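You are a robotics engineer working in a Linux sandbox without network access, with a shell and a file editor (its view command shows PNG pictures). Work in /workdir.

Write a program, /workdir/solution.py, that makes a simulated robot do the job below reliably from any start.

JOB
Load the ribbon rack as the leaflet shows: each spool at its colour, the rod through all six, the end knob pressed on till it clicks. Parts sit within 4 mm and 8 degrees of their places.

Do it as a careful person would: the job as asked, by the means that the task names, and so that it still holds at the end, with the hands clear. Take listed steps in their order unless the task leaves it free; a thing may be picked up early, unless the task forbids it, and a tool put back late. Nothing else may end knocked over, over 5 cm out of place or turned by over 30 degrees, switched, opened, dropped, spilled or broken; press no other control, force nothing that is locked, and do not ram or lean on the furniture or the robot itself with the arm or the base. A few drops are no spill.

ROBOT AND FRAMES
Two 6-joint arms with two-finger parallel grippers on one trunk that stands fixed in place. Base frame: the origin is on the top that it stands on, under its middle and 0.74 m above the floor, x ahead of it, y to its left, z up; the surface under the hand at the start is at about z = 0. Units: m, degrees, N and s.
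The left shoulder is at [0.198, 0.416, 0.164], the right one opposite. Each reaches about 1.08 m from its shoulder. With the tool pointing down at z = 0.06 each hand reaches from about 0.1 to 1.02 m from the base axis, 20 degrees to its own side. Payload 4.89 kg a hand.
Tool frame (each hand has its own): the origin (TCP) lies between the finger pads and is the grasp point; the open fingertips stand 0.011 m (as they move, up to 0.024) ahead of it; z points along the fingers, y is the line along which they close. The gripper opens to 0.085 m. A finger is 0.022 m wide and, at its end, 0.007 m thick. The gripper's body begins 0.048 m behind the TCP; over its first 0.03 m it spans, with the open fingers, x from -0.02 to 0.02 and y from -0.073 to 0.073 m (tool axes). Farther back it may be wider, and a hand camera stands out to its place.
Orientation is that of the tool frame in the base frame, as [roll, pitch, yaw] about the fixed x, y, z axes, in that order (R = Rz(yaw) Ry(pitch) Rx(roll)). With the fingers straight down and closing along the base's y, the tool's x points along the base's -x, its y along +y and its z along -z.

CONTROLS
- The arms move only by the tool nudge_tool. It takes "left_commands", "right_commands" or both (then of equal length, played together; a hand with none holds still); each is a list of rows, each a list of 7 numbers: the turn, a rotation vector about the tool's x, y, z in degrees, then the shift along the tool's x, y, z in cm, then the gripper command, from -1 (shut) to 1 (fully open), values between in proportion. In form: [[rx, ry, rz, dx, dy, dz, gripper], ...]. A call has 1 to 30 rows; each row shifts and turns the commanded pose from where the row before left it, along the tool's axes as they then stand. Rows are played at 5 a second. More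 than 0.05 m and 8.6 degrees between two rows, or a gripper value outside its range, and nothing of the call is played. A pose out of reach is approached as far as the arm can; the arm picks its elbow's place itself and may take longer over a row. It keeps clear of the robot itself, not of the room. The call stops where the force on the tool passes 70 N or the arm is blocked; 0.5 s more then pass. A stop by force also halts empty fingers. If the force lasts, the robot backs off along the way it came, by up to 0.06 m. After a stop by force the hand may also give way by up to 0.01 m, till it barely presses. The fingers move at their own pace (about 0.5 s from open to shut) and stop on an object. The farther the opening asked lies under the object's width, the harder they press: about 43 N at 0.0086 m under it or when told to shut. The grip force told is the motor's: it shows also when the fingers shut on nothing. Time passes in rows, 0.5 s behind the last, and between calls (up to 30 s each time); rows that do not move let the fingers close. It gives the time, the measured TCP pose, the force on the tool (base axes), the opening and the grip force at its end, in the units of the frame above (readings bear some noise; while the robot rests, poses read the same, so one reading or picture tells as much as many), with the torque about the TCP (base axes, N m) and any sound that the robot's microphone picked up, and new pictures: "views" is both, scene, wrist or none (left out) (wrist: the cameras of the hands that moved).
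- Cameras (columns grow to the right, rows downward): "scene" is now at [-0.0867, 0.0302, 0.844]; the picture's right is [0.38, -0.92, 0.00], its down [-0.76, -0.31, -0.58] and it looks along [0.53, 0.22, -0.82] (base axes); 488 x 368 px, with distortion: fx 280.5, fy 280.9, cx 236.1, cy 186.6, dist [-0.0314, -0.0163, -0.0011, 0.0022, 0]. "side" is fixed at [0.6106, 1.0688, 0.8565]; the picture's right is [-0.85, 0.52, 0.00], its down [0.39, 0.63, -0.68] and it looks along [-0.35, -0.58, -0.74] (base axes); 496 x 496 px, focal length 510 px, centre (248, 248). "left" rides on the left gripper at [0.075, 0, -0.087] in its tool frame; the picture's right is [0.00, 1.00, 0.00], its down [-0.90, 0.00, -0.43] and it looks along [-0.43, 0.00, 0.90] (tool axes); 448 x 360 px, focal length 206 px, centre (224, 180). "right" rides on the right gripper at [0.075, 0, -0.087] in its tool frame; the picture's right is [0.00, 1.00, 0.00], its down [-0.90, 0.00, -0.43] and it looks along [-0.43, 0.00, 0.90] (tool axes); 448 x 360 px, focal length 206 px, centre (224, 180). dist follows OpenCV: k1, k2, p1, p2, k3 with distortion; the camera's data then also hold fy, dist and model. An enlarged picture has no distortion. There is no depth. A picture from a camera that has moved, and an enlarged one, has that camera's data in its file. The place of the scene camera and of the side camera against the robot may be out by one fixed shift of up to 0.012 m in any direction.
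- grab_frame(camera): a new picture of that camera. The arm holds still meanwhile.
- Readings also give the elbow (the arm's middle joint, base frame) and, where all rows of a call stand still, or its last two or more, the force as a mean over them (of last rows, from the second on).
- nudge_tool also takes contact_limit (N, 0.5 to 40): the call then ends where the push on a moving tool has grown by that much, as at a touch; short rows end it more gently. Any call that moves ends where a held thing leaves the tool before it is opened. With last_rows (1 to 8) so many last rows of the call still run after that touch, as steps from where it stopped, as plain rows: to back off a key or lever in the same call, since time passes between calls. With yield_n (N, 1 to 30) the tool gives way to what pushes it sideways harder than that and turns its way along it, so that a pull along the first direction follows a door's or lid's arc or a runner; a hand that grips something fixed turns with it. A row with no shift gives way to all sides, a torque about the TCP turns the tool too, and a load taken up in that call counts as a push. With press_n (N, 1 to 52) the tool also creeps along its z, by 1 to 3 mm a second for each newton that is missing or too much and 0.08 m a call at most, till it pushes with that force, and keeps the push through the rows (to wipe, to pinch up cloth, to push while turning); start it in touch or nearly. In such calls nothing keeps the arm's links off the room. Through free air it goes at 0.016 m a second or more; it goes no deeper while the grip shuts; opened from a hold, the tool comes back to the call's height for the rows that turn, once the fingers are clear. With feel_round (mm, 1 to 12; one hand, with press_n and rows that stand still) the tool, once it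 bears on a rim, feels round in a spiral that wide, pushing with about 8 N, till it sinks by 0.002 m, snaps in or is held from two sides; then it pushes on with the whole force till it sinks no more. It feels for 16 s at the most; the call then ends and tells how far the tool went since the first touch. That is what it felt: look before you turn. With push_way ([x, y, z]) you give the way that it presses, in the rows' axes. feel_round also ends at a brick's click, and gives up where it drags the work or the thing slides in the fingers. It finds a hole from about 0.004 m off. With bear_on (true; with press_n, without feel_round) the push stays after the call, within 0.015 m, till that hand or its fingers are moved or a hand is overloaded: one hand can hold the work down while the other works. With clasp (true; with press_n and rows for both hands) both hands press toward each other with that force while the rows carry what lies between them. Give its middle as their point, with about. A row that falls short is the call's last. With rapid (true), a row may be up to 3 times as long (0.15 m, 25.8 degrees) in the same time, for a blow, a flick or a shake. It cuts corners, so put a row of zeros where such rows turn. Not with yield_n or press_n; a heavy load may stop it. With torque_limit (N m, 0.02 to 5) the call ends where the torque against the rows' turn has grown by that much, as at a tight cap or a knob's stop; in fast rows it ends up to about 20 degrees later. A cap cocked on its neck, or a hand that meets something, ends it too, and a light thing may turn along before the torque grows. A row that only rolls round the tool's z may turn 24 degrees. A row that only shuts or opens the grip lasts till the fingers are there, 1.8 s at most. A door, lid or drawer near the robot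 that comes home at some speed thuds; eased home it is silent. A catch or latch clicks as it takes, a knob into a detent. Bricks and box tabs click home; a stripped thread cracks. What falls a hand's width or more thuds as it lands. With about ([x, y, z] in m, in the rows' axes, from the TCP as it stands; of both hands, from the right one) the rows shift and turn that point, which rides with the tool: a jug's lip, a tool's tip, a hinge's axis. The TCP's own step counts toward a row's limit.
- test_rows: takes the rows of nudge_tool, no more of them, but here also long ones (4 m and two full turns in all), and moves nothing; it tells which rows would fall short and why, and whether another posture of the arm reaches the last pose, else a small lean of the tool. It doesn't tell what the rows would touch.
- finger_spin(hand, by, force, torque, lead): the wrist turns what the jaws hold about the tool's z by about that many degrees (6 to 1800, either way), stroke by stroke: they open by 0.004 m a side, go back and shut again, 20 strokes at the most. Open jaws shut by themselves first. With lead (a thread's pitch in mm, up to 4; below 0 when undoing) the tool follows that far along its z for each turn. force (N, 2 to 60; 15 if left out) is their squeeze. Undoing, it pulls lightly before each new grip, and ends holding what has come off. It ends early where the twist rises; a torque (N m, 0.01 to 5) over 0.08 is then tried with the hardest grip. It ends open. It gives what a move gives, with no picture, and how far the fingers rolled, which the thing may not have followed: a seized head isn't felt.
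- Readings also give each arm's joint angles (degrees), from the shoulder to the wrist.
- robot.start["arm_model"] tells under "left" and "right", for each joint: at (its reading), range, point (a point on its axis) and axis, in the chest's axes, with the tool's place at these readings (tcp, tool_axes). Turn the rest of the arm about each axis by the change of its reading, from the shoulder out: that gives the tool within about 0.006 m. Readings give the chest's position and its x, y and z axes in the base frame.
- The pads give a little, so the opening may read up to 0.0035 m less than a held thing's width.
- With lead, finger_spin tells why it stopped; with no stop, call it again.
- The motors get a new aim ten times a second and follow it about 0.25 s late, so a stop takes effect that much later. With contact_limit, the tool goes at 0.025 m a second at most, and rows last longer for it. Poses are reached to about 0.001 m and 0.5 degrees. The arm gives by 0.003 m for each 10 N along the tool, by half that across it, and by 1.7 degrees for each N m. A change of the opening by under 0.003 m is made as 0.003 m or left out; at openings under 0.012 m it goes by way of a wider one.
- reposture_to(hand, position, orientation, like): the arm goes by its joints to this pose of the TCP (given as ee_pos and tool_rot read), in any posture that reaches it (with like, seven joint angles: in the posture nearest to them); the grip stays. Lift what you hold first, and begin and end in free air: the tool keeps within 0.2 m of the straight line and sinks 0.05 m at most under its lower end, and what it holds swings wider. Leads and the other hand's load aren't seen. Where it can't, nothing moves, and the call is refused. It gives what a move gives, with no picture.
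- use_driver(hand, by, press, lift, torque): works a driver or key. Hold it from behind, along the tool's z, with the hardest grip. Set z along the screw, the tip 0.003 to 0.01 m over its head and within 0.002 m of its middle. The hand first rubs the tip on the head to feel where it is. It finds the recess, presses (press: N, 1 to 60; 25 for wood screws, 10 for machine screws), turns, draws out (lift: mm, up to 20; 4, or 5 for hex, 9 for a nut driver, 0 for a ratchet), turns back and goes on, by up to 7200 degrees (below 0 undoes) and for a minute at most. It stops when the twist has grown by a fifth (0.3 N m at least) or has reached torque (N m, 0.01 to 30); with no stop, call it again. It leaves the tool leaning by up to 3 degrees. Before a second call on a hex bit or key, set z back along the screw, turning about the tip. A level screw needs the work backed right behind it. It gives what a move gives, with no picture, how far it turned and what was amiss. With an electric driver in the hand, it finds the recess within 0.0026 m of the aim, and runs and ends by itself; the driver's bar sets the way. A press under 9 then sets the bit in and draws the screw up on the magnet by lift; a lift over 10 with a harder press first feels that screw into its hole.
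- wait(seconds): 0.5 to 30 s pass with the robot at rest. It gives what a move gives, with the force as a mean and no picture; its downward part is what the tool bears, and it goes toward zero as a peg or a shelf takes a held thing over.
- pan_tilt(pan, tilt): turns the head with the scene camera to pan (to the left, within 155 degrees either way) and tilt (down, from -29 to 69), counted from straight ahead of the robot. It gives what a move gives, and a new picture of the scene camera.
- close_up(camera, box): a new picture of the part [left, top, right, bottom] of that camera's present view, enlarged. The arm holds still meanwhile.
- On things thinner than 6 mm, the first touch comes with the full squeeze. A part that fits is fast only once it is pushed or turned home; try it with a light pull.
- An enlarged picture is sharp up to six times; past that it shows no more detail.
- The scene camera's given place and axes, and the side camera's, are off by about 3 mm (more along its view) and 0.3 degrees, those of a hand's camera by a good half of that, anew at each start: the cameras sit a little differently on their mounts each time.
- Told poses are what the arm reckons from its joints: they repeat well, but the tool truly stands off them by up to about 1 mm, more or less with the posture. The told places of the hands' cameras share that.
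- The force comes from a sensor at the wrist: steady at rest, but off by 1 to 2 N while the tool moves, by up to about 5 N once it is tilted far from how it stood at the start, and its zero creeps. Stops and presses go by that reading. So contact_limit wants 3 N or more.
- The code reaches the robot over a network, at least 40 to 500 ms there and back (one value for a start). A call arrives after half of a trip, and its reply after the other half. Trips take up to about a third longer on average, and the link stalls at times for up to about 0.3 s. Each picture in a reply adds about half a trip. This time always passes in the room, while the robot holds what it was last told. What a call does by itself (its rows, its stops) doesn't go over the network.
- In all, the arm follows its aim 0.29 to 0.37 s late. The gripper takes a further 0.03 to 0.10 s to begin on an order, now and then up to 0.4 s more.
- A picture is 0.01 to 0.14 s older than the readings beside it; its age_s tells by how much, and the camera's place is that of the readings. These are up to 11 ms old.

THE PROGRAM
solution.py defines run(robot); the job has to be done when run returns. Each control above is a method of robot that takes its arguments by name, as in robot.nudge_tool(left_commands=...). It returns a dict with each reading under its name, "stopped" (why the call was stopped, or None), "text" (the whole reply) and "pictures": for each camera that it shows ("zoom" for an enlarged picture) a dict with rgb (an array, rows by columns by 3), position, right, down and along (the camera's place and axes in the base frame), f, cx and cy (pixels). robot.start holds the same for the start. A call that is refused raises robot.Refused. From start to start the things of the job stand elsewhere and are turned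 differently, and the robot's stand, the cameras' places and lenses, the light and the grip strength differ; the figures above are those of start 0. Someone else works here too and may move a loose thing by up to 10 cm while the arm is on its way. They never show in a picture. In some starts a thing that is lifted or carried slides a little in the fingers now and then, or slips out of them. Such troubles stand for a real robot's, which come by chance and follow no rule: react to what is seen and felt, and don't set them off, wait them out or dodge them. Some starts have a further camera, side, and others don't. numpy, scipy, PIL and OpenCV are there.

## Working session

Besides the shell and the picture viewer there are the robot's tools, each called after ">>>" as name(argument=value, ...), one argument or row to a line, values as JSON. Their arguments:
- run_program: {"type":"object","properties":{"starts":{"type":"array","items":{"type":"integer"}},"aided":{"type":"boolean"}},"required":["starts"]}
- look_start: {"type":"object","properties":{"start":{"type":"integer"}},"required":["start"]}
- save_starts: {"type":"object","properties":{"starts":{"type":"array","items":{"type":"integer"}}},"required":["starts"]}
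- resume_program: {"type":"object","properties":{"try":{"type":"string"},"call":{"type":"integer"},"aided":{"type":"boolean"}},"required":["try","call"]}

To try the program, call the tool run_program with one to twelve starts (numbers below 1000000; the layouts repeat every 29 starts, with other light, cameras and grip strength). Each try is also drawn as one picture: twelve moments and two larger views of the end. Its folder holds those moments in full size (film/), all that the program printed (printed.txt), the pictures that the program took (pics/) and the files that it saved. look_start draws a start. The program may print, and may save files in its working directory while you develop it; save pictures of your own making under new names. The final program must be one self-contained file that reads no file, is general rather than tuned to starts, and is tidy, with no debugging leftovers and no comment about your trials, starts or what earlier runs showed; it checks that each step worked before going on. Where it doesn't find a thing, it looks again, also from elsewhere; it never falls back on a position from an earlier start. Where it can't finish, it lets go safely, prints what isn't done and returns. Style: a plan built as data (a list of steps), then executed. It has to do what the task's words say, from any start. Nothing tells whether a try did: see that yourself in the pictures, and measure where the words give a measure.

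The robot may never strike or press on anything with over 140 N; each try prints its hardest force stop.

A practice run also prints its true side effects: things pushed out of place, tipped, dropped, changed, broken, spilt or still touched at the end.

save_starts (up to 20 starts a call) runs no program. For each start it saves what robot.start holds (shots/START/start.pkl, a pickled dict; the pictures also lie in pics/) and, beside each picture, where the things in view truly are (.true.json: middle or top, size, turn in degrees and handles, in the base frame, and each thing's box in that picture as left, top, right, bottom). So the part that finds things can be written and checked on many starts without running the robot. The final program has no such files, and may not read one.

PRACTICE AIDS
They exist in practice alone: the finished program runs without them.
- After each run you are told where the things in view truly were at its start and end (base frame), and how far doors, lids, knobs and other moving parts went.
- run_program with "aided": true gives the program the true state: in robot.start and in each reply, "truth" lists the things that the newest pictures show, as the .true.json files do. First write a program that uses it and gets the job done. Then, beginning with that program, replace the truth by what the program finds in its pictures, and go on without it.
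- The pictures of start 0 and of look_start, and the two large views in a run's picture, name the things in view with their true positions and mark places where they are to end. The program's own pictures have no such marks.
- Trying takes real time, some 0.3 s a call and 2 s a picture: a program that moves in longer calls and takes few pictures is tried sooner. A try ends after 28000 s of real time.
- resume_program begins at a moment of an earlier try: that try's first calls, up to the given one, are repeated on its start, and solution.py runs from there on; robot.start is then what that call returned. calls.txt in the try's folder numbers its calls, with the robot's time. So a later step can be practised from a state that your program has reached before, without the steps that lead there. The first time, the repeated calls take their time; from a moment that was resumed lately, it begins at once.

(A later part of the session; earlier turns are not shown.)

>>> run_program(
  starts=[512,513,514,515,516,517,518,519,520,521],
)

```text
start 512: the program ran to its end; ended at 632 s after 423 calls; force stops 0; side effects: none; picture: runs/061_start512/film.png
truly, at the start (base frame, m): ribbon rack middle [0.352, 0.339, 0.04], turned -104.0 degrees; red ribbon spool middle [0.337, -0.033, 0.022], turned 85.0 degrees; orange ribbon spool middle [0.384, 0.53, 0.022], turned 68.0 degrees; yellow ribbon spool middle [0.199, 0.105, 0.019], turned -128.0 degrees; green ribbon spool middle [0.196, 0.655, 0.019], turned -68.0 degrees; blue ribbon spool middle [0.363, 0.61, 0.022], turned 6.0 degrees; purple ribbon spool middle [0.292, 0.56, 0.022], turned -90.0 degrees; spool rod middle [0.458, 0.138, 0.03], turned 180.0 degrees; rod end knob middle [0.446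, 0.519, 0.02], turned 178.0 degrees; rod rest middle [0.457, 0.14, 0.02], turned -90.0 degrees; storage label middle [0.267, 0.825, 0.075], turned -90.0 degrees; label feeder middle [0.293, 0.825, 0.038], turned -90.0 degrees; ribbon rack leaflet middle [0.631, 0.34, 0.142], turned -90.0 degrees; washing soda box middle [0.317, 0.965, 0.018], turned 3.0 degrees; grey work board middle [0.472, 0.34, 0.005], turned -90.0 degrees; liner box middle [0.317, 1.05, 0.02], turned -2.0 degrees
truly, at the end (base frame, m): ribbon rack middle [0.353, 0.343, 0.04], turned -104.0 degrees; red ribbon spool middle [0.379, 0.42, 0.051], turned 166.0 degrees; orange ribbon spool middle [0.37, 0.387, 0.051], turned -14.0 degrees; yellow ribbon spool middle [0.363, 0.358, 0.051], turned -14.0 degrees; green ribbon spool middle [0.355, 0.327, 0.051], turned 166.0 degrees; blue ribbon spool middle [0.347, 0.296, 0.051], turned 166.0 degrees; purple ribbon spool middle [0.339, 0.265, 0.051], turned 166.0 degrees; spool rod middle [0.357, 0.337, 0.053], turned 166.0 degrees; rod end knob middle [0.388, 0.456, 0.053], turned -14.0 degrees; ribbon rack leaflet middle [0.631, 0.34, 0.142], turned -90.0 degrees; grey work board middle [0.472, 0.34, 0.005], turned -90.0 degrees; polishing cloth middle [0.285, -0.185, 0.019], its own corners [[0.326, -0.287, 0.002], [0.292, -0.167, 0.001], [0.291, -0.086, 0.001], [0.172, -0.256, 0.001]], 35% lying open; rod rest middle [0.459, 0.14, 0.02], turned -89.0 degrees
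Could not put the purple spool at its dot: the purple spool has slipped out of the fingers.
The rack is loaded and the knob has clicked.

start 513: the program ran to its end; ended at 719 s after 397 calls; force stops 0; side effects: none; picture: runs/061_start513/film.png
truly, at the start (base frame, m): ribbon rack middle [0.333, 0.407, 0.04], turned -113.0 degrees; red ribbon spool middle [0.237, -0.021, 0.022], turned -55.0 degrees; orange ribbon spool middle [0.376, 0.579, 0.022], turned -90.0 degrees; yellow ribbon spool middle [0.259, 0.193, 0.022], turned 40.0 degrees; green ribbon spool middle [0.238, 0.666, 0.022], turned -150.0 degrees; blue ribbon spool middle [0.427, 0.733, 0.022], turned 134.0 degrees; purple ribbon spool middle [0.286, 0.579, 0.022], turned -90.0 degrees; spool rod middle [0.45, 0.156, 0.03], turned 180.0 degrees; rod end knob middle [0.475, 0.55, 0.02], turned -61.0 degrees; grey work board middle [0.465, 0.358, 0.005], turned -90.0 degrees; rod rest middle [0.449, 0.158, 0.02], turned -90.0 degrees; ribbon rack leaflet middle [0.624, 0.357, 0.142], turned -90.0 degrees; storage label middle [0.267, 0.825, 0.075], turned -90.0 degrees; polishing cloth middle [0.285, -0.185, 0.019], its own corners [[0.326, -0.287, 0.002], [0.292, -0.167, 0.001], [0.291, -0.086, 0.001], [0.172, -0.256, 0.001]], 35% lying open; label feeder middle [0.293, 0.825, 0.038], turned -90.0 degrees
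truly, at the end (base frame, m): ribbon rack middle [0.371, 0.377, 0.04], turned -90.0 degrees; red ribbon spool middle [0.377, 0.459, 0.051], turned 0.0 degrees; orange ribbon spool middle [0.377, 0.426, 0.051], turned 0.0 degrees; yellow ribbon spool middle [0.377, 0.394, 0.051], turned 180.0 degrees; green ribbon spool middle [0.376, 0.363, 0.051], turned 0.0 degrees; blue ribbon spool middle [0.376, 0.331, 0.051], turned 180.0 degrees; purple ribbon spool middle [0.376, 0.298, 0.051], turned 180.0 degrees; spool rod middle [0.377, 0.373, 0.053], turned 180.0 degrees; rod end knob middle [0.378, 0.496, 0.053], turned 180.0 degrees; ribbon rack leaflet middle [0.624, 0.357, 0.142], turned -90.0 degrees; grey work board middle [0.465, 0.358, 0.005], turned -90.0 degrees; polishing cloth middle [0.285, -0.185, 0.019], its own corners [[0.326, -0.287, 0.002], [0.292, -0.167, 0.001], [0.291, -0.086, 0.001], [0.172, -0.256, 0.001]], 35% lying open; rod rest middle [0.449, 0.158, 0.02], turned -90.0 degrees
The rack is loaded and the knob has clicked.

start 514: the program ran to its end; ended at 664 s after 387 calls; force stops 0; side effects: none; picture: runs/061_start514/film.png
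truly, at the start (base frame, m): ribbon rack middle [0.31, 0.338, 0.04], turned -89.0 degrees; red ribbon spool middle [0.208, -0.014, 0.022], turned -155.0 degrees; orange ribbon spool middle [0.361, 0.505, 0.022], turned -63.0 degrees; yellow ribbon spool middle [0.287, 0.112, 0.022], turned -115.0 degrees; green ribbon spool middle [0.228, 0.682, 0.022], turned -164.0 degrees; blue ribbon spool middle [0.34, 0.638, 0.022], turned -89.0 degrees; purple ribbon spool middle [0.208, 0.471, 0.022], turned -116.0 degrees; spool rod middle [0.426, 0.117, 0.03], turned -179.0 degrees; rod end knob middle [0.421, 0.588, 0.02], turned -71.0 degrees; storage label middle [0.267, 0.825, 0.075], turned -90.0 degrees; label feeder middle [0.293, 0.825, 0.038], turned -90.0 degrees; washing soda box middle [0.317, 0.965, 0.018], turned 3.0 degrees; liner box middle [0.317, 1.05, 0.02], turned -2.0 degrees; rod rest middle [0.425, 0.12, 0.02], turned -89.0 degrees; polishing cloth middle [0.285, -0.185, 0.019], its own corners [[0.326, -0.287, 0.002], [0.292, -0.167, 0.001], [0.291, -0.086, 0.001], [0.172, -0.256, 0.001]], 35% lying open; ribbon rack leaflet middle [0.595, 0.323, 0.142], turned -89.0 degrees
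truly, at the end (base frame, m): ribbon rack middle [0.343, 0.31, 0.04], turned -101.0 degrees; red ribbon spool middle [0.363, 0.389, 0.051], turned 169.0 degrees; orange ribbon spool middle [0.358, 0.357, 0.051], turned -11.0 degrees; yellow ribbon spool middle [0.351, 0.324, 0.051], turned -11.0 degrees; green ribbon spool middle [0.346, 0.294, 0.051], turned 169.0 degrees; blue ribbon spool middle [0.34, 0.261, 0.051], turned 169.0 degrees; purple ribbon spool middle [0.334, 0.231, 0.051], turned 169.0 degrees; spool rod middle [0.348, 0.305, 0.053], turned 169.0 degrees; rod end knob middle [0.37, 0.425, 0.053], turned 169.0 degrees; ribbon rack leaflet middle [0.595, 0.323, 0.142], turned -89.0 degrees; grey work board middle [0.436, 0.32, 0.005], turned -89.0 degrees; polishing cloth middle [0.285, -0.185, 0.019], its own corners [[0.326, -0.287, 0.002], [0.292, -0.167, 0.001], [0.291, -0.086, 0.001], [0.172, -0.256, 0.001]], 35% lying open; rod rest middle [0.426, 0.12, 0.02], turned -89.0 degrees
The rack is loaded and the knob has clicked.

start 515: the program ran to its end; ended at 605 s after 379 calls; force stops 0; side effects: none; picture: runs/061_start515/film.png
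truly, at the start (base frame, m): ribbon rack middle [0.348, 0.396, 0.04], turned -85.0 degrees; red ribbon spool middle [0.292, -0.005, 0.022], turned -33.0 degrees; orange ribbon spool middle [0.382, 0.56, 0.022], turned -90.0 degrees; yellow ribbon spool middle [0.322, 0.168, 0.022], turned 166.0 degrees; green ribbon spool middle [0.203, 0.669, 0.02], turned 104.0 degrees; blue ribbon spool middle [0.402, 0.74, 0.02], turned -72.0 degrees; purple ribbon spool middle [0.249, 0.578, 0.022], turned 66.0 degrees; spool rod middle [0.458, 0.138, 0.03], turned 180.0 degrees; rod end knob middle [0.489, 0.518, 0.02], turned -23.0 degrees; storage label middle [0.267, 0.825, 0.075], turned -90.0 degrees; rod rest middle [0.457, 0.14, 0.02], turned -90.0 degrees; label feeder middle [0.293, 0.825, 0.038], turned -90.0 degrees; washing soda box middle [0.317, 0.965, 0.018], turned 3.0 degrees; liner box middle [0.317, 1.05, 0.02], turned -2.0 degrees; polishing cloth middle [0.285, -0.185, 0.019], its own corners [[0.326, -0.287, 0.002], [0.292, -0.167, 0.001], [0.291, -0.086, 0.001], [0.172, -0.256, 0.001]], 35% lying open; ribbon rack leaflet middle [0.631, 0.34, 0.142], turned -90.0 degrees
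truly, at the end (base frame, m): ribbon rack middle [0.374, 0.376, 0.04], turned -89.0 degrees; red ribbon spool middle [0.379, 0.458, 0.051], turned 1.0 degrees; orange ribbon spool middle [0.379, 0.426, 0.051], turned -179.0 degrees; yellow ribbon spool middle [0.38, 0.394, 0.051], turned 1.0 degrees; green ribbon spool middle [0.38, 0.362, 0.051], turned 1.0 degrees; blue ribbon spool middle [0.38, 0.33, 0.051], turned 1.0 degrees; purple ribbon spool middle [0.381, 0.298, 0.051], turned 1.0 degrees; spool rod middle [0.38, 0.372, 0.053], turned -179.0 degrees; rod end knob middle [0.378, 0.495, 0.053], turned -179.0 degrees; ribbon rack leaflet middle [0.631, 0.34, 0.142], turned -90.0 degrees; grey work board middle [0.472, 0.34, 0.005], turned -90.0 degrees; polishing cloth middle [0.285, -0.185, 0.019], its own corners [[0.326, -0.287, 0.002], [0.292, -0.167, 0.001], [0.291, -0.086, 0.001], [0.172, -0.256, 0.001]], 35% lying open; rod rest middle [0.458, 0.14, 0.02], turned -89.0 degrees
The rack is loaded and the knob has clicked.

start 516: the program ran to its end; ended at 673 s after 445 calls; force stops 0; side effects: none; picture: runs/061_start516/film.png
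truly, at the start (base frame, m): ribbon rack middle [0.331, 0.36, 0.04], turned -92.0 degrees; red ribbon spool middle [0.212, 0.058, 0.022], turned 167.0 degrees; orange ribbon spool middle [0.354, 0.534, 0.022], turned -92.0 degrees; yellow ribbon spool middle [0.238, 0.197, 0.022], turned -106.0 degrees; green ribbon spool middle [0.252, 0.647, 0.022], turned -65.0 degrees; blue ribbon spool middle [0.377, 0.659, 0.022], turned -92.0 degrees; purple ribbon spool middle [0.266, 0.544, 0.022], turned 134.0 degrees; spool rod middle [0.436, 0.134, 0.03], turned 178.0 degrees; rod end knob middle [0.418, 0.443, 0.02], turned -144.0 degrees; rod rest middle [0.435, 0.137, 0.02], turned -92.0 degrees; storage label middle [0.267, 0.825, 0.075], turned -90.0 degrees; label feeder middle [0.293, 0.825, 0.038], turned -90.0 degrees; ribbon rack leaflet middle [0.615, 0.331, 0.142], turned -92.0 degrees; washing soda box middle [0.317, 0.965, 0.018], turned 3.0 degrees; liner box middle [0.317, 1.05, 0.02], turned -2.0 degrees; grey work board middle [0.457, 0.336, 0.005], turned -92.0 degrees
truly, at the end (base frame, m): ribbon rack middle [0.331, 0.363, 0.04], turned -92.0 degrees; red ribbon spool middle [0.339, 0.444, 0.051], turned 178.0 degrees; orange ribbon spool middle [0.338, 0.412, 0.051], turned -2.0 degrees; yellow ribbon spool middle [0.337, 0.38, 0.051], turned -2.0 degrees; green ribbon spool middle [0.337, 0.347, 0.051], turned 178.0 degrees; blue ribbon spool middle [0.336, 0.315, 0.051], turned 178.0 degrees; purple ribbon spool middle [0.335, 0.283, 0.051], turned -2.0 degrees; spool rod middle [0.337, 0.359, 0.053], turned 178.0 degrees; rod end knob middle [0.34, 0.481, 0.053], turned -2.0 degrees; ribbon rack leaflet middle [0.615, 0.331, 0.142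], turned -92.0 degrees; grey work board middle [0.457, 0.336, 0.005], turned -92.0 degrees; polishing cloth middle [0.285, -0.185, 0.019], its own corners [[0.326, -0.287, 0.002], [0.292, -0.167, 0.001], [0.291, -0.086, 0.001], [0.172, -0.256, 0.001]], 35% lying open; rod rest middle [0.435, 0.137, 0.02], turned -92.0 degrees
Could not put the purple spool at its dot: the purple spool has slipped out of the fingers.
The rack is loaded and the knob has clicked.

start 517: the program ran to its end; ended at 645 s after 429 calls; force stops 0; side effects: none; picture: runs/061_start517/film.png
truly, at the start (base frame, m): ribbon rack middle [0.334, 0.07, 0.04], turned -91.0 degrees; red ribbon spool middle [0.225, -0.2, 0.022], turned -147.0 degrees; orange ribbon spool middle [0.373, 0.284, 0.022], turned 51.0 degrees; yellow ribbon spool middle [0.197, -0.102, 0.022], turned -5.0 degrees; green ribbon spool middle [0.214, 0.351, 0.022], turned -27.0 degrees; blue ribbon spool middle [0.377, 0.369, 0.022], turned -91.0 degrees; purple ribbon spool middle [0.184, 0.217, 0.018], turned -79.0 degrees; spool rod middle [0.441, -0.155, 0.03], turned 179.0 degrees; rod end knob middle [0.416, 0.177, 0.02], turned 36.0 degrees; ribbon rack leaflet middle [0.619, 0.043, 0.142], turned -91.0 degrees; grey work board middle [0.46, 0.047, 0.005], turned -91.0 degrees; storage label middle [0.267, 0.525, 0.075], turned -90.0 degrees; carton leaflet middle [0.516, 0.84, 0.133], turned -90.0 degrees; label feeder middle [0.293, 0.525, 0.038], turned -90.0 degrees; rod rest middle [0.44, -0.153, 0.02], turned -91.0 degrees; washing soda box middle [0.317, 0.665, 0.018], turned 3.0 degrees
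truly, at the end (base frame, m): ribbon rack middle [0.334, 0.073, 0.04], turned -91.0 degrees; red ribbon spool middle [0.342, 0.153, 0.051], turned -1.0 degrees; orange ribbon spool middle [0.342, 0.121, 0.051], turned -1.0 degrees; yellow ribbon spool middle [0.341, 0.089, 0.051], turned -1.0 degrees; green ribbon spool middle [0.34, 0.056, 0.051], turned 179.0 degrees; blue ribbon spool middle [0.339, 0.024, 0.051], turned 179.0 degrees; purple ribbon spool middle [0.338, -0.008, 0.051], turned -1.0 degrees; spool rod middle [0.34, 0.068, 0.053], turned 179.0 degrees; rod end knob middle [0.343, 0.19, 0.053], turned 178.0 degrees; ribbon rack leaflet middle [0.618, 0.043, 0.142], turned -91.0 degrees; rod rest middle [0.44, -0.153, 0.02], turned -91.0 degrees; grey work board middle [0.46, 0.047, 0.005], turned -91.0 degrees
Could not put the blue spool at its dot: the blue spool has slipped out of the fingers.
The rack is loaded and the knob has clicked.

start 518: the program ran to its end; ended at 711 s after 467 calls; force stops 0; side effects: none; picture: runs/061_start518/film.png
truly, at the start (base frame, m): ribbon rack middle [0.362, -0.173, 0.04], turned -170.0 degrees; red ribbon spool middle [0.221, -0.577, 0.022], turned -118.0 degrees; orange ribbon spool middle [0.349, -0.051, 0.022], turned 16.0 degrees; green ribbon spool middle [0.311, 0.073, 0.022], turned 119.0 degrees; blue ribbon spool middle [0.419, 0.137, 0.02], turned -47.0 degrees; purple ribbon spool middle [0.196, 0.035, 0.019], turned 163.0 degrees; spool rod middle [0.447, -0.467, 0.03], turned 179.0 degrees; rod end knob middle [0.445, 0.017, 0.02], turned -110.0 degrees; polishing cloth middle [0.285, -0.785, 0.019], its own corners [[0.327, -0.887, 0.002], [0.292, -0.767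, 0.001], [0.291, -0.686, 0.001], [0.172, -0.856, 0.001]], 35% lying open; polishing kit leaflet middle [0.496, -1.12, 0.133], turned -90.0 degrees; detailing brush middle [0.335, -1.105, 0.009], turned 175.0 degrees; storage label middle [0.267, 0.225, 0.075], turned -90.0 degrees; label feeder middle [0.293, 0.225, 0.038], turned -90.0 degrees
truly, at the end (base frame, m): ribbon rack middle [0.339, -0.26, 0.04], turned -91.0 degrees; red ribbon spool middle [0.346, -0.179, 0.051], turned -1.0 degrees; orange ribbon spool middle [0.346, -0.212, 0.051], turned 179.0 degrees; yellow ribbon spool middle [0.345, -0.244, 0.051], turned -1.0 degrees; green ribbon spool middle [0.344, -0.276, 0.051], turned -1.0 degrees; blue ribbon spool middle [0.344, -0.308, 0.051], turned -1.0 degrees; purple ribbon spool middle [0.343, -0.34, 0.051], turned -1.0 degrees; spool rod middle [0.344, -0.265, 0.053], turned 179.0 degrees; rod end knob middle [0.347, -0.142, 0.053], turned 179.0 degrees; carton leaflet middle [0.515, 0.54, 0.133], turned -90.0 degrees; grey work board middle [0.465, -0.265, 0.005], turned -91.0 degrees; ribbon rack leaflet middle [0.623, -0.267, 0.142], turned -91.0 degrees; liner box middle [0.317, 0.45, 0.02], turned -2.0 degrees
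Could not put the red spool at its dot: the red spool has slipped out of the fingers.
Could not put the purple spool at its dot: the purple spool has slipped out of the fingers.
The rack is loaded and the knob has clicked.

start 519: the program ran to its end; ended at 550 s after 364 calls; force stops 0; side effects: none; picture: runs/061_start519/film.png
truly, at the start (base frame, m): ribbon rack middle [0.335, 0.359, 0.04], turned -91.0 degrees; red ribbon spool middle [0.289, 0.076, 0.022], turned -140.0 degrees; orange ribbon spool middle [0.364, 0.529, 0.022], turned -69.0 degrees; yellow ribbon spool middle [0.293, 0.183, 0.022], turned 163.0 degrees; green ribbon spool middle [0.216, 0.664, 0.022], turned -121.0 degrees; blue ribbon spool middle [0.379, 0.658, 0.022], turned -91.0 degrees; purple ribbon spool middle [0.253, 0.577, 0.022], turned 166.0 degrees; spool rod middle [0.441, 0.134, 0.03], turned 179.0 degrees; rod end knob middle [0.435, 0.586, 0.02], turned 112.0 degrees; storage label middle [0.267, 0.825, 0.075], turned -90.0 degrees; rod rest middle [0.44, 0.136, 0.02], turned -91.0 degrees; label feeder middle [0.293, 0.825, 0.038], turned -90.0 degrees; washing soda box middle [0.317, 0.965, 0.018], turned 3.0 degrees; liner box middle [0.317, 1.05, 0.02], turned -2.0 degrees; polishing cloth middle [0.285, -0.185, 0.019], its own corners [[0.326, -0.287, 0.002], [0.292, -0.167, 0.001], [0.291, -0.086, 0.001], [0.172, -0.256, 0.001]], 35% lying open; ribbon rack leaflet middle [0.619, 0.332, 0.142], turned -91.0 degrees
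truly, at the end (base frame, m): ribbon rack middle [0.335, 0.362, 0.04], turned -92.0 degrees; red ribbon spool middle [0.344, 0.443, 0.051], turned -2.0 degrees; orange ribbon spool middle [0.343, 0.411, 0.051], turned -2.0 degrees; yellow ribbon spool middle [0.342, 0.379, 0.051], turned -2.0 degrees; green ribbon spool middle [0.341, 0.347, 0.051], turned 178.0 degrees; blue ribbon spool middle [0.34, 0.315, 0.051], turned 178.0 degrees; purple ribbon spool middle [0.339, 0.283, 0.051], turned -2.0 degrees; spool rod middle [0.341, 0.358, 0.053], turned 178.0 degrees; rod end knob middle [0.345, 0.48, 0.053], turned 178.0 degrees; ribbon rack leaflet middle [0.619, 0.332, 0.142], turned -91.0 degrees; grey work board middle [0.46, 0.336, 0.005], turned -91.0 degrees; polishing cloth middle [0.285, -0.185, 0.019], its own corners [[0.326, -0.287, 0.002], [0.292, -0.167, 0.001], [0.291, -0.086, 0.001], [0.172, -0.256, 0.001]], 35% lying open; rod rest middle [0.441, 0.136, 0.02], turned -91.0 degrees
The rack is loaded and the knob has clicked.

start 520: the program ran to its end; ended at 873 s after 461 calls; force stops 0; side effects: none; picture: runs/061_start520/film.png
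truly, at the start (base frame, m): ribbon rack middle [0.379, -0.237, 0.04], turned -169.0 degrees; red ribbon spool middle [0.332, -0.603, 0.022], turned -128.0 degrees; orange ribbon spool middle [0.379, -0.024, 0.022], turned -90.0 degrees; yellow ribbon spool middle [0.203, -0.502, 0.02], turned 159.0 degrees; green ribbon spool middle [0.209, 0.082, 0.022], turned 169.0 degrees; blue ribbon spool middle [0.398, 0.093, 0.022], turned 18.0 degrees; purple ribbon spool middle [0.295, -0.058, 0.022], turned 72.0 degrees; spool rod middle [0.457, -0.446, 0.03], turned -180.0 degrees; rod end knob middle [0.422, -0.086, 0.02], turned 35.0 degrees; ribbon rack leaflet middle [0.629, -0.242, 0.142], turned -90.0 degrees; rod rest middle [0.457, -0.443, 0.02], turned -90.0 degrees; grey work board middle [0.47, -0.243, 0.005], turned -90.0 degrees; storage label middle [0.267, 0.225, 0.075], turned -90.0 degrees; label feeder middle [0.293, 0.225, 0.038], turned -90.0 degrees
truly, at the end (base frame, m): ribbon rack middle [0.36, -0.252, 0.04], turned -90.0 degrees; red ribbon spool middle [0.365, -0.172, 0.051], turned 0.0 degrees; orange ribbon spool middle [0.365, -0.205, 0.051], turned 0.0 degrees; yellow ribbon spool middle [0.366, -0.236, 0.051], turned 180.0 degrees; green ribbon spool middle [0.366, -0.268, 0.051], turned 0.0 degrees; blue ribbon spool middle [0.366, -0.3, 0.051], turned 0.0 degrees; purple ribbon spool middle [0.365, -0.332, 0.051], turned 0.0 degrees; spool rod middle [0.365, -0.257, 0.053], turned 180.0 degrees; rod end knob middle [0.365, -0.135, 0.053], turned 180.0 degrees; carton leaflet middle [0.515, 0.54, 0.133], turned -90.0 degrees; grey work board middle [0.47, -0.243, 0.005], turned -90.0 degrees; ribbon rack leaflet middle [0.629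, -0.242, 0.142], turned -90.0 degrees; liner box middle [0.317, 0.45, 0.02], turned -2.0 degrees; rod rest middle [0.457, -0.443, 0.02], turned -90.0 degrees
Could not put the red spool at its dot: the red spool has slipped out of the fingers.
Could not put the red spool at its dot: the red spool has slipped out of the fingers.
The rack is loaded and the knob has clicked.

start 521: the program ran to its end; ended at 660 s after 393 calls; force stops 0; side effects: none; picture: runs/061_start521/film.png
truly, at the start (base frame, m): ribbon rack middle [0.32, 0.34, 0.04], turned -89.0 degrees; red ribbon spool middle [0.311, 0.038, 0.022], turned -138.0 degrees; orange ribbon spool middle [0.345, 0.5, 0.022], turned -97.0 degrees; yellow ribbon spool middle [0.226, 0.213, 0.022], turned 120.0 degrees; green ribbon spool middle [0.277, 0.61, 0.022], turned -79.0 degrees; blue ribbon spool middle [0.383, 0.621, 0.022], turned 176.0 degrees; purple ribbon spool middle [0.211, 0.465, 0.022], turned -53.0 degrees; spool rod middle [0.436, 0.119, 0.03], turned -179.0 degrees; rod end knob middle [0.428, 0.448, 0.02], turned -166.0 degrees; storage label middle [0.267, 0.825, 0.075], turned -90.0 degrees; label feeder middle [0.293, 0.825, 0.038], turned -90.0 degrees; washing soda box middle [0.317, 0.965, 0.018], turned 3.0 degrees; rod rest middle [0.435, 0.122, 0.02], turned -89.0 degrees; liner box middle [0.317, 1.05, 0.02], turned -2.0 degrees; polishing cloth middle [0.285, -0.185, 0.019], its own corners [[0.326, -0.287, 0.002], [0.292, -0.167, 0.001], [0.291, -0.086, 0.001], [0.172, -0.256, 0.001]], 35% lying open; ribbon rack leaflet middle [0.605, 0.324, 0.142], turned -89.0 degrees
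truly, at the end (base frame, m): ribbon rack middle [0.339, 0.326, 0.04], turned -89.0 degrees; red ribbon spool middle [0.344, 0.407, 0.051], turned 1.0 degrees; orange ribbon spool middle [0.344, 0.375, 0.051], turned 1.0 degrees; yellow ribbon spool middle [0.344, 0.343, 0.051], turned 1.0 degrees; green ribbon spool middle [0.345, 0.31, 0.051], turned -179.0 degrees; blue ribbon spool middle [0.345, 0.279, 0.051], turned 1.0 degrees; purple ribbon spool middle [0.345, 0.246, 0.051], turned -179.0 degrees; spool rod middle [0.345, 0.322, 0.053], turned -179.0 degrees; rod end knob middle [0.344, 0.444, 0.053], turned 1.0 degrees; ribbon rack leaflet middle [0.605, 0.324, 0.142], turned -89.0 degrees; grey work board middle [0.447, 0.322, 0.005], turned -89.0 degrees; polishing cloth middle [0.285, -0.185, 0.019], its own corners [[0.326, -0.287, 0.002], [0.292, -0.167, 0.001], [0.291, -0.086, 0.001], [0.172, -0.256, 0.001]], 35% lying open; rod rest middle [0.435, 0.122, 0.02], turned -89.0 degrees
The rack is loaded and the knob has clicked.
```

```bash
cd /workdir && cmp solution.py solution_v7.py && cat src/*.py | cmp - solution.py && echo "solution.py = tested final build"; ls runs/061_start520; cat > /tmp/meas.py <<'E'
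import numpy as np
# true end places as reported for the last ten tries: rack, turn, six spools, rod, knob (mm)
D={512:((353,343),-104,[(379,420),(370,387),(363,358),(355,327),(347,296),(339,265)],(357,337),(388,456)),
513:((371,377),-90,[(377,459),(377,426),(377,394),(376,363),(376,331),(376,298)],(377,373),(378,496)),
514:((343,310),-101,[(363,389),(358,357),(351,324),(346,294),(340,261),(334,231)],(348,305),(370,425)),
515:((374,376),-89,[(379,458),(379,426),(380,394),(380,362),(380,330),(381,298)],(380,372),(378,495)),
516:((331,363),-92,[(339,444),(338,412),(337,380),(337,347),(336,315),(335,283)],(337,359),(340,481)),
517:((334,73),-91,[(342,153),(342,121),(341,89),(340,56),(339,24),(338,-8)],(340,68),(343,190)),
518:((339,-260),-91,[(346,-179),(346,-212),(345,-244),(344,-276),(344,-308),(343,-340)],(344,-265),(347,-142)),
519:((335,362),-92,[(344,443),(343,411),(342,379),(341,347),(340,315),(339,283)],(341,358),(345,480)),
520:((360,-252),-90,[(365,-172),(365,-205),(366,-236),(366,-268),(366,-300),(365,-332)],(365,-257),(365,-135)),
521:((339,326),-89,[(344,407),(344,375),(344,343),(345,310),(345,279),(345,246)],(345,322),(344,444))}
for s,(c,yaw,sp,rod,kn) in D.items():
    a=np.radians(yaw); R=np.array([[np.cos(a),np.sin(a)],[-np.sin(a),np.cos(a)]])
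    L=lambda p:R@(np.array(p,float)-c)-[0,6]
    e=[np.linalg.norm(L(p)-[(i-2.5)*32.2,0]) for i,p in enumerate(sp)]
    print(s,'worst spool %.1f'%max(e),'rod',L(rod).round(1),'knob',L(kn).round(1))
E
python3 /tmp/meas.py; grep -c "" runs/061_*/printed.txt
```

```text
solution.py = tested final build
calls.txt
film
film.png
pics
printed.txt
solution.py
512 worst spool 1.6 rod [ 4.9 -0.7] knob [-118.1    0.6]
513 worst spool 2.5 rod [4. 0.] knob [-119.    1.]
514 worst spool 1.7 rod [ 4.  -0.1] knob [-118.    -1.4]
515 worst spool 2.4 rod [ 4.1 -0.1] knob [-1.189e+02  1.000e-01]
516 worst spool 1.3 rod [3.8 0.1] knob [-118.2   -1.1]
517 worst spool 1.2 rod [4.9 0.1] knob [-117.1    1. ]
518 worst spool 0.8 rod [ 4.9 -0.9] knob [-1.181e+02 -1.000e-01]
519 worst spool 1.8 rod [3.8 0.1] knob [-1.183e+02 -1.000e-01]
520 worst spool 1.6 rod [ 5. -1.] knob [-117.   -1.]
521 worst spool 1.5 rod [ 4.1 -0.1] knob [-117.9    1.1]
runs/061_start512/printed.txt:2
runs/061_start513/printed.txt:1
runs/061_start514/printed.txt:1
runs/061_start515/printed.txt:1
runs/061_start516/printed.txt:2
runs/061_start517/printed.txt:2
runs/061_start518/printed.txt:3
runs/061_start519/printed.txt:1
runs/061_start520/printed.txt:3
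runs/061_start521/printed.txt:1
```

View /workdir/runs/061_start520/film.png

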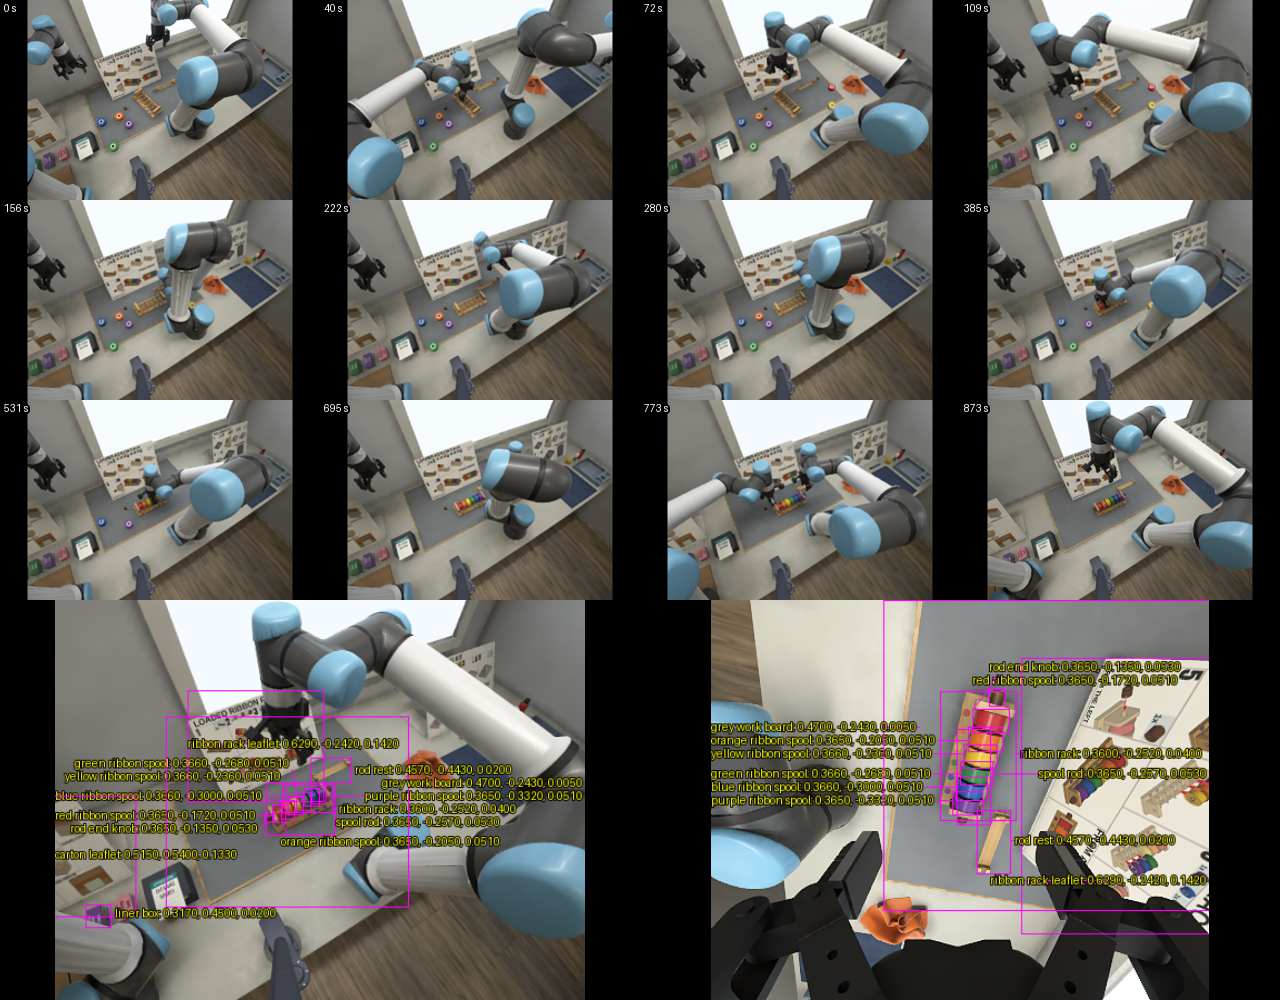

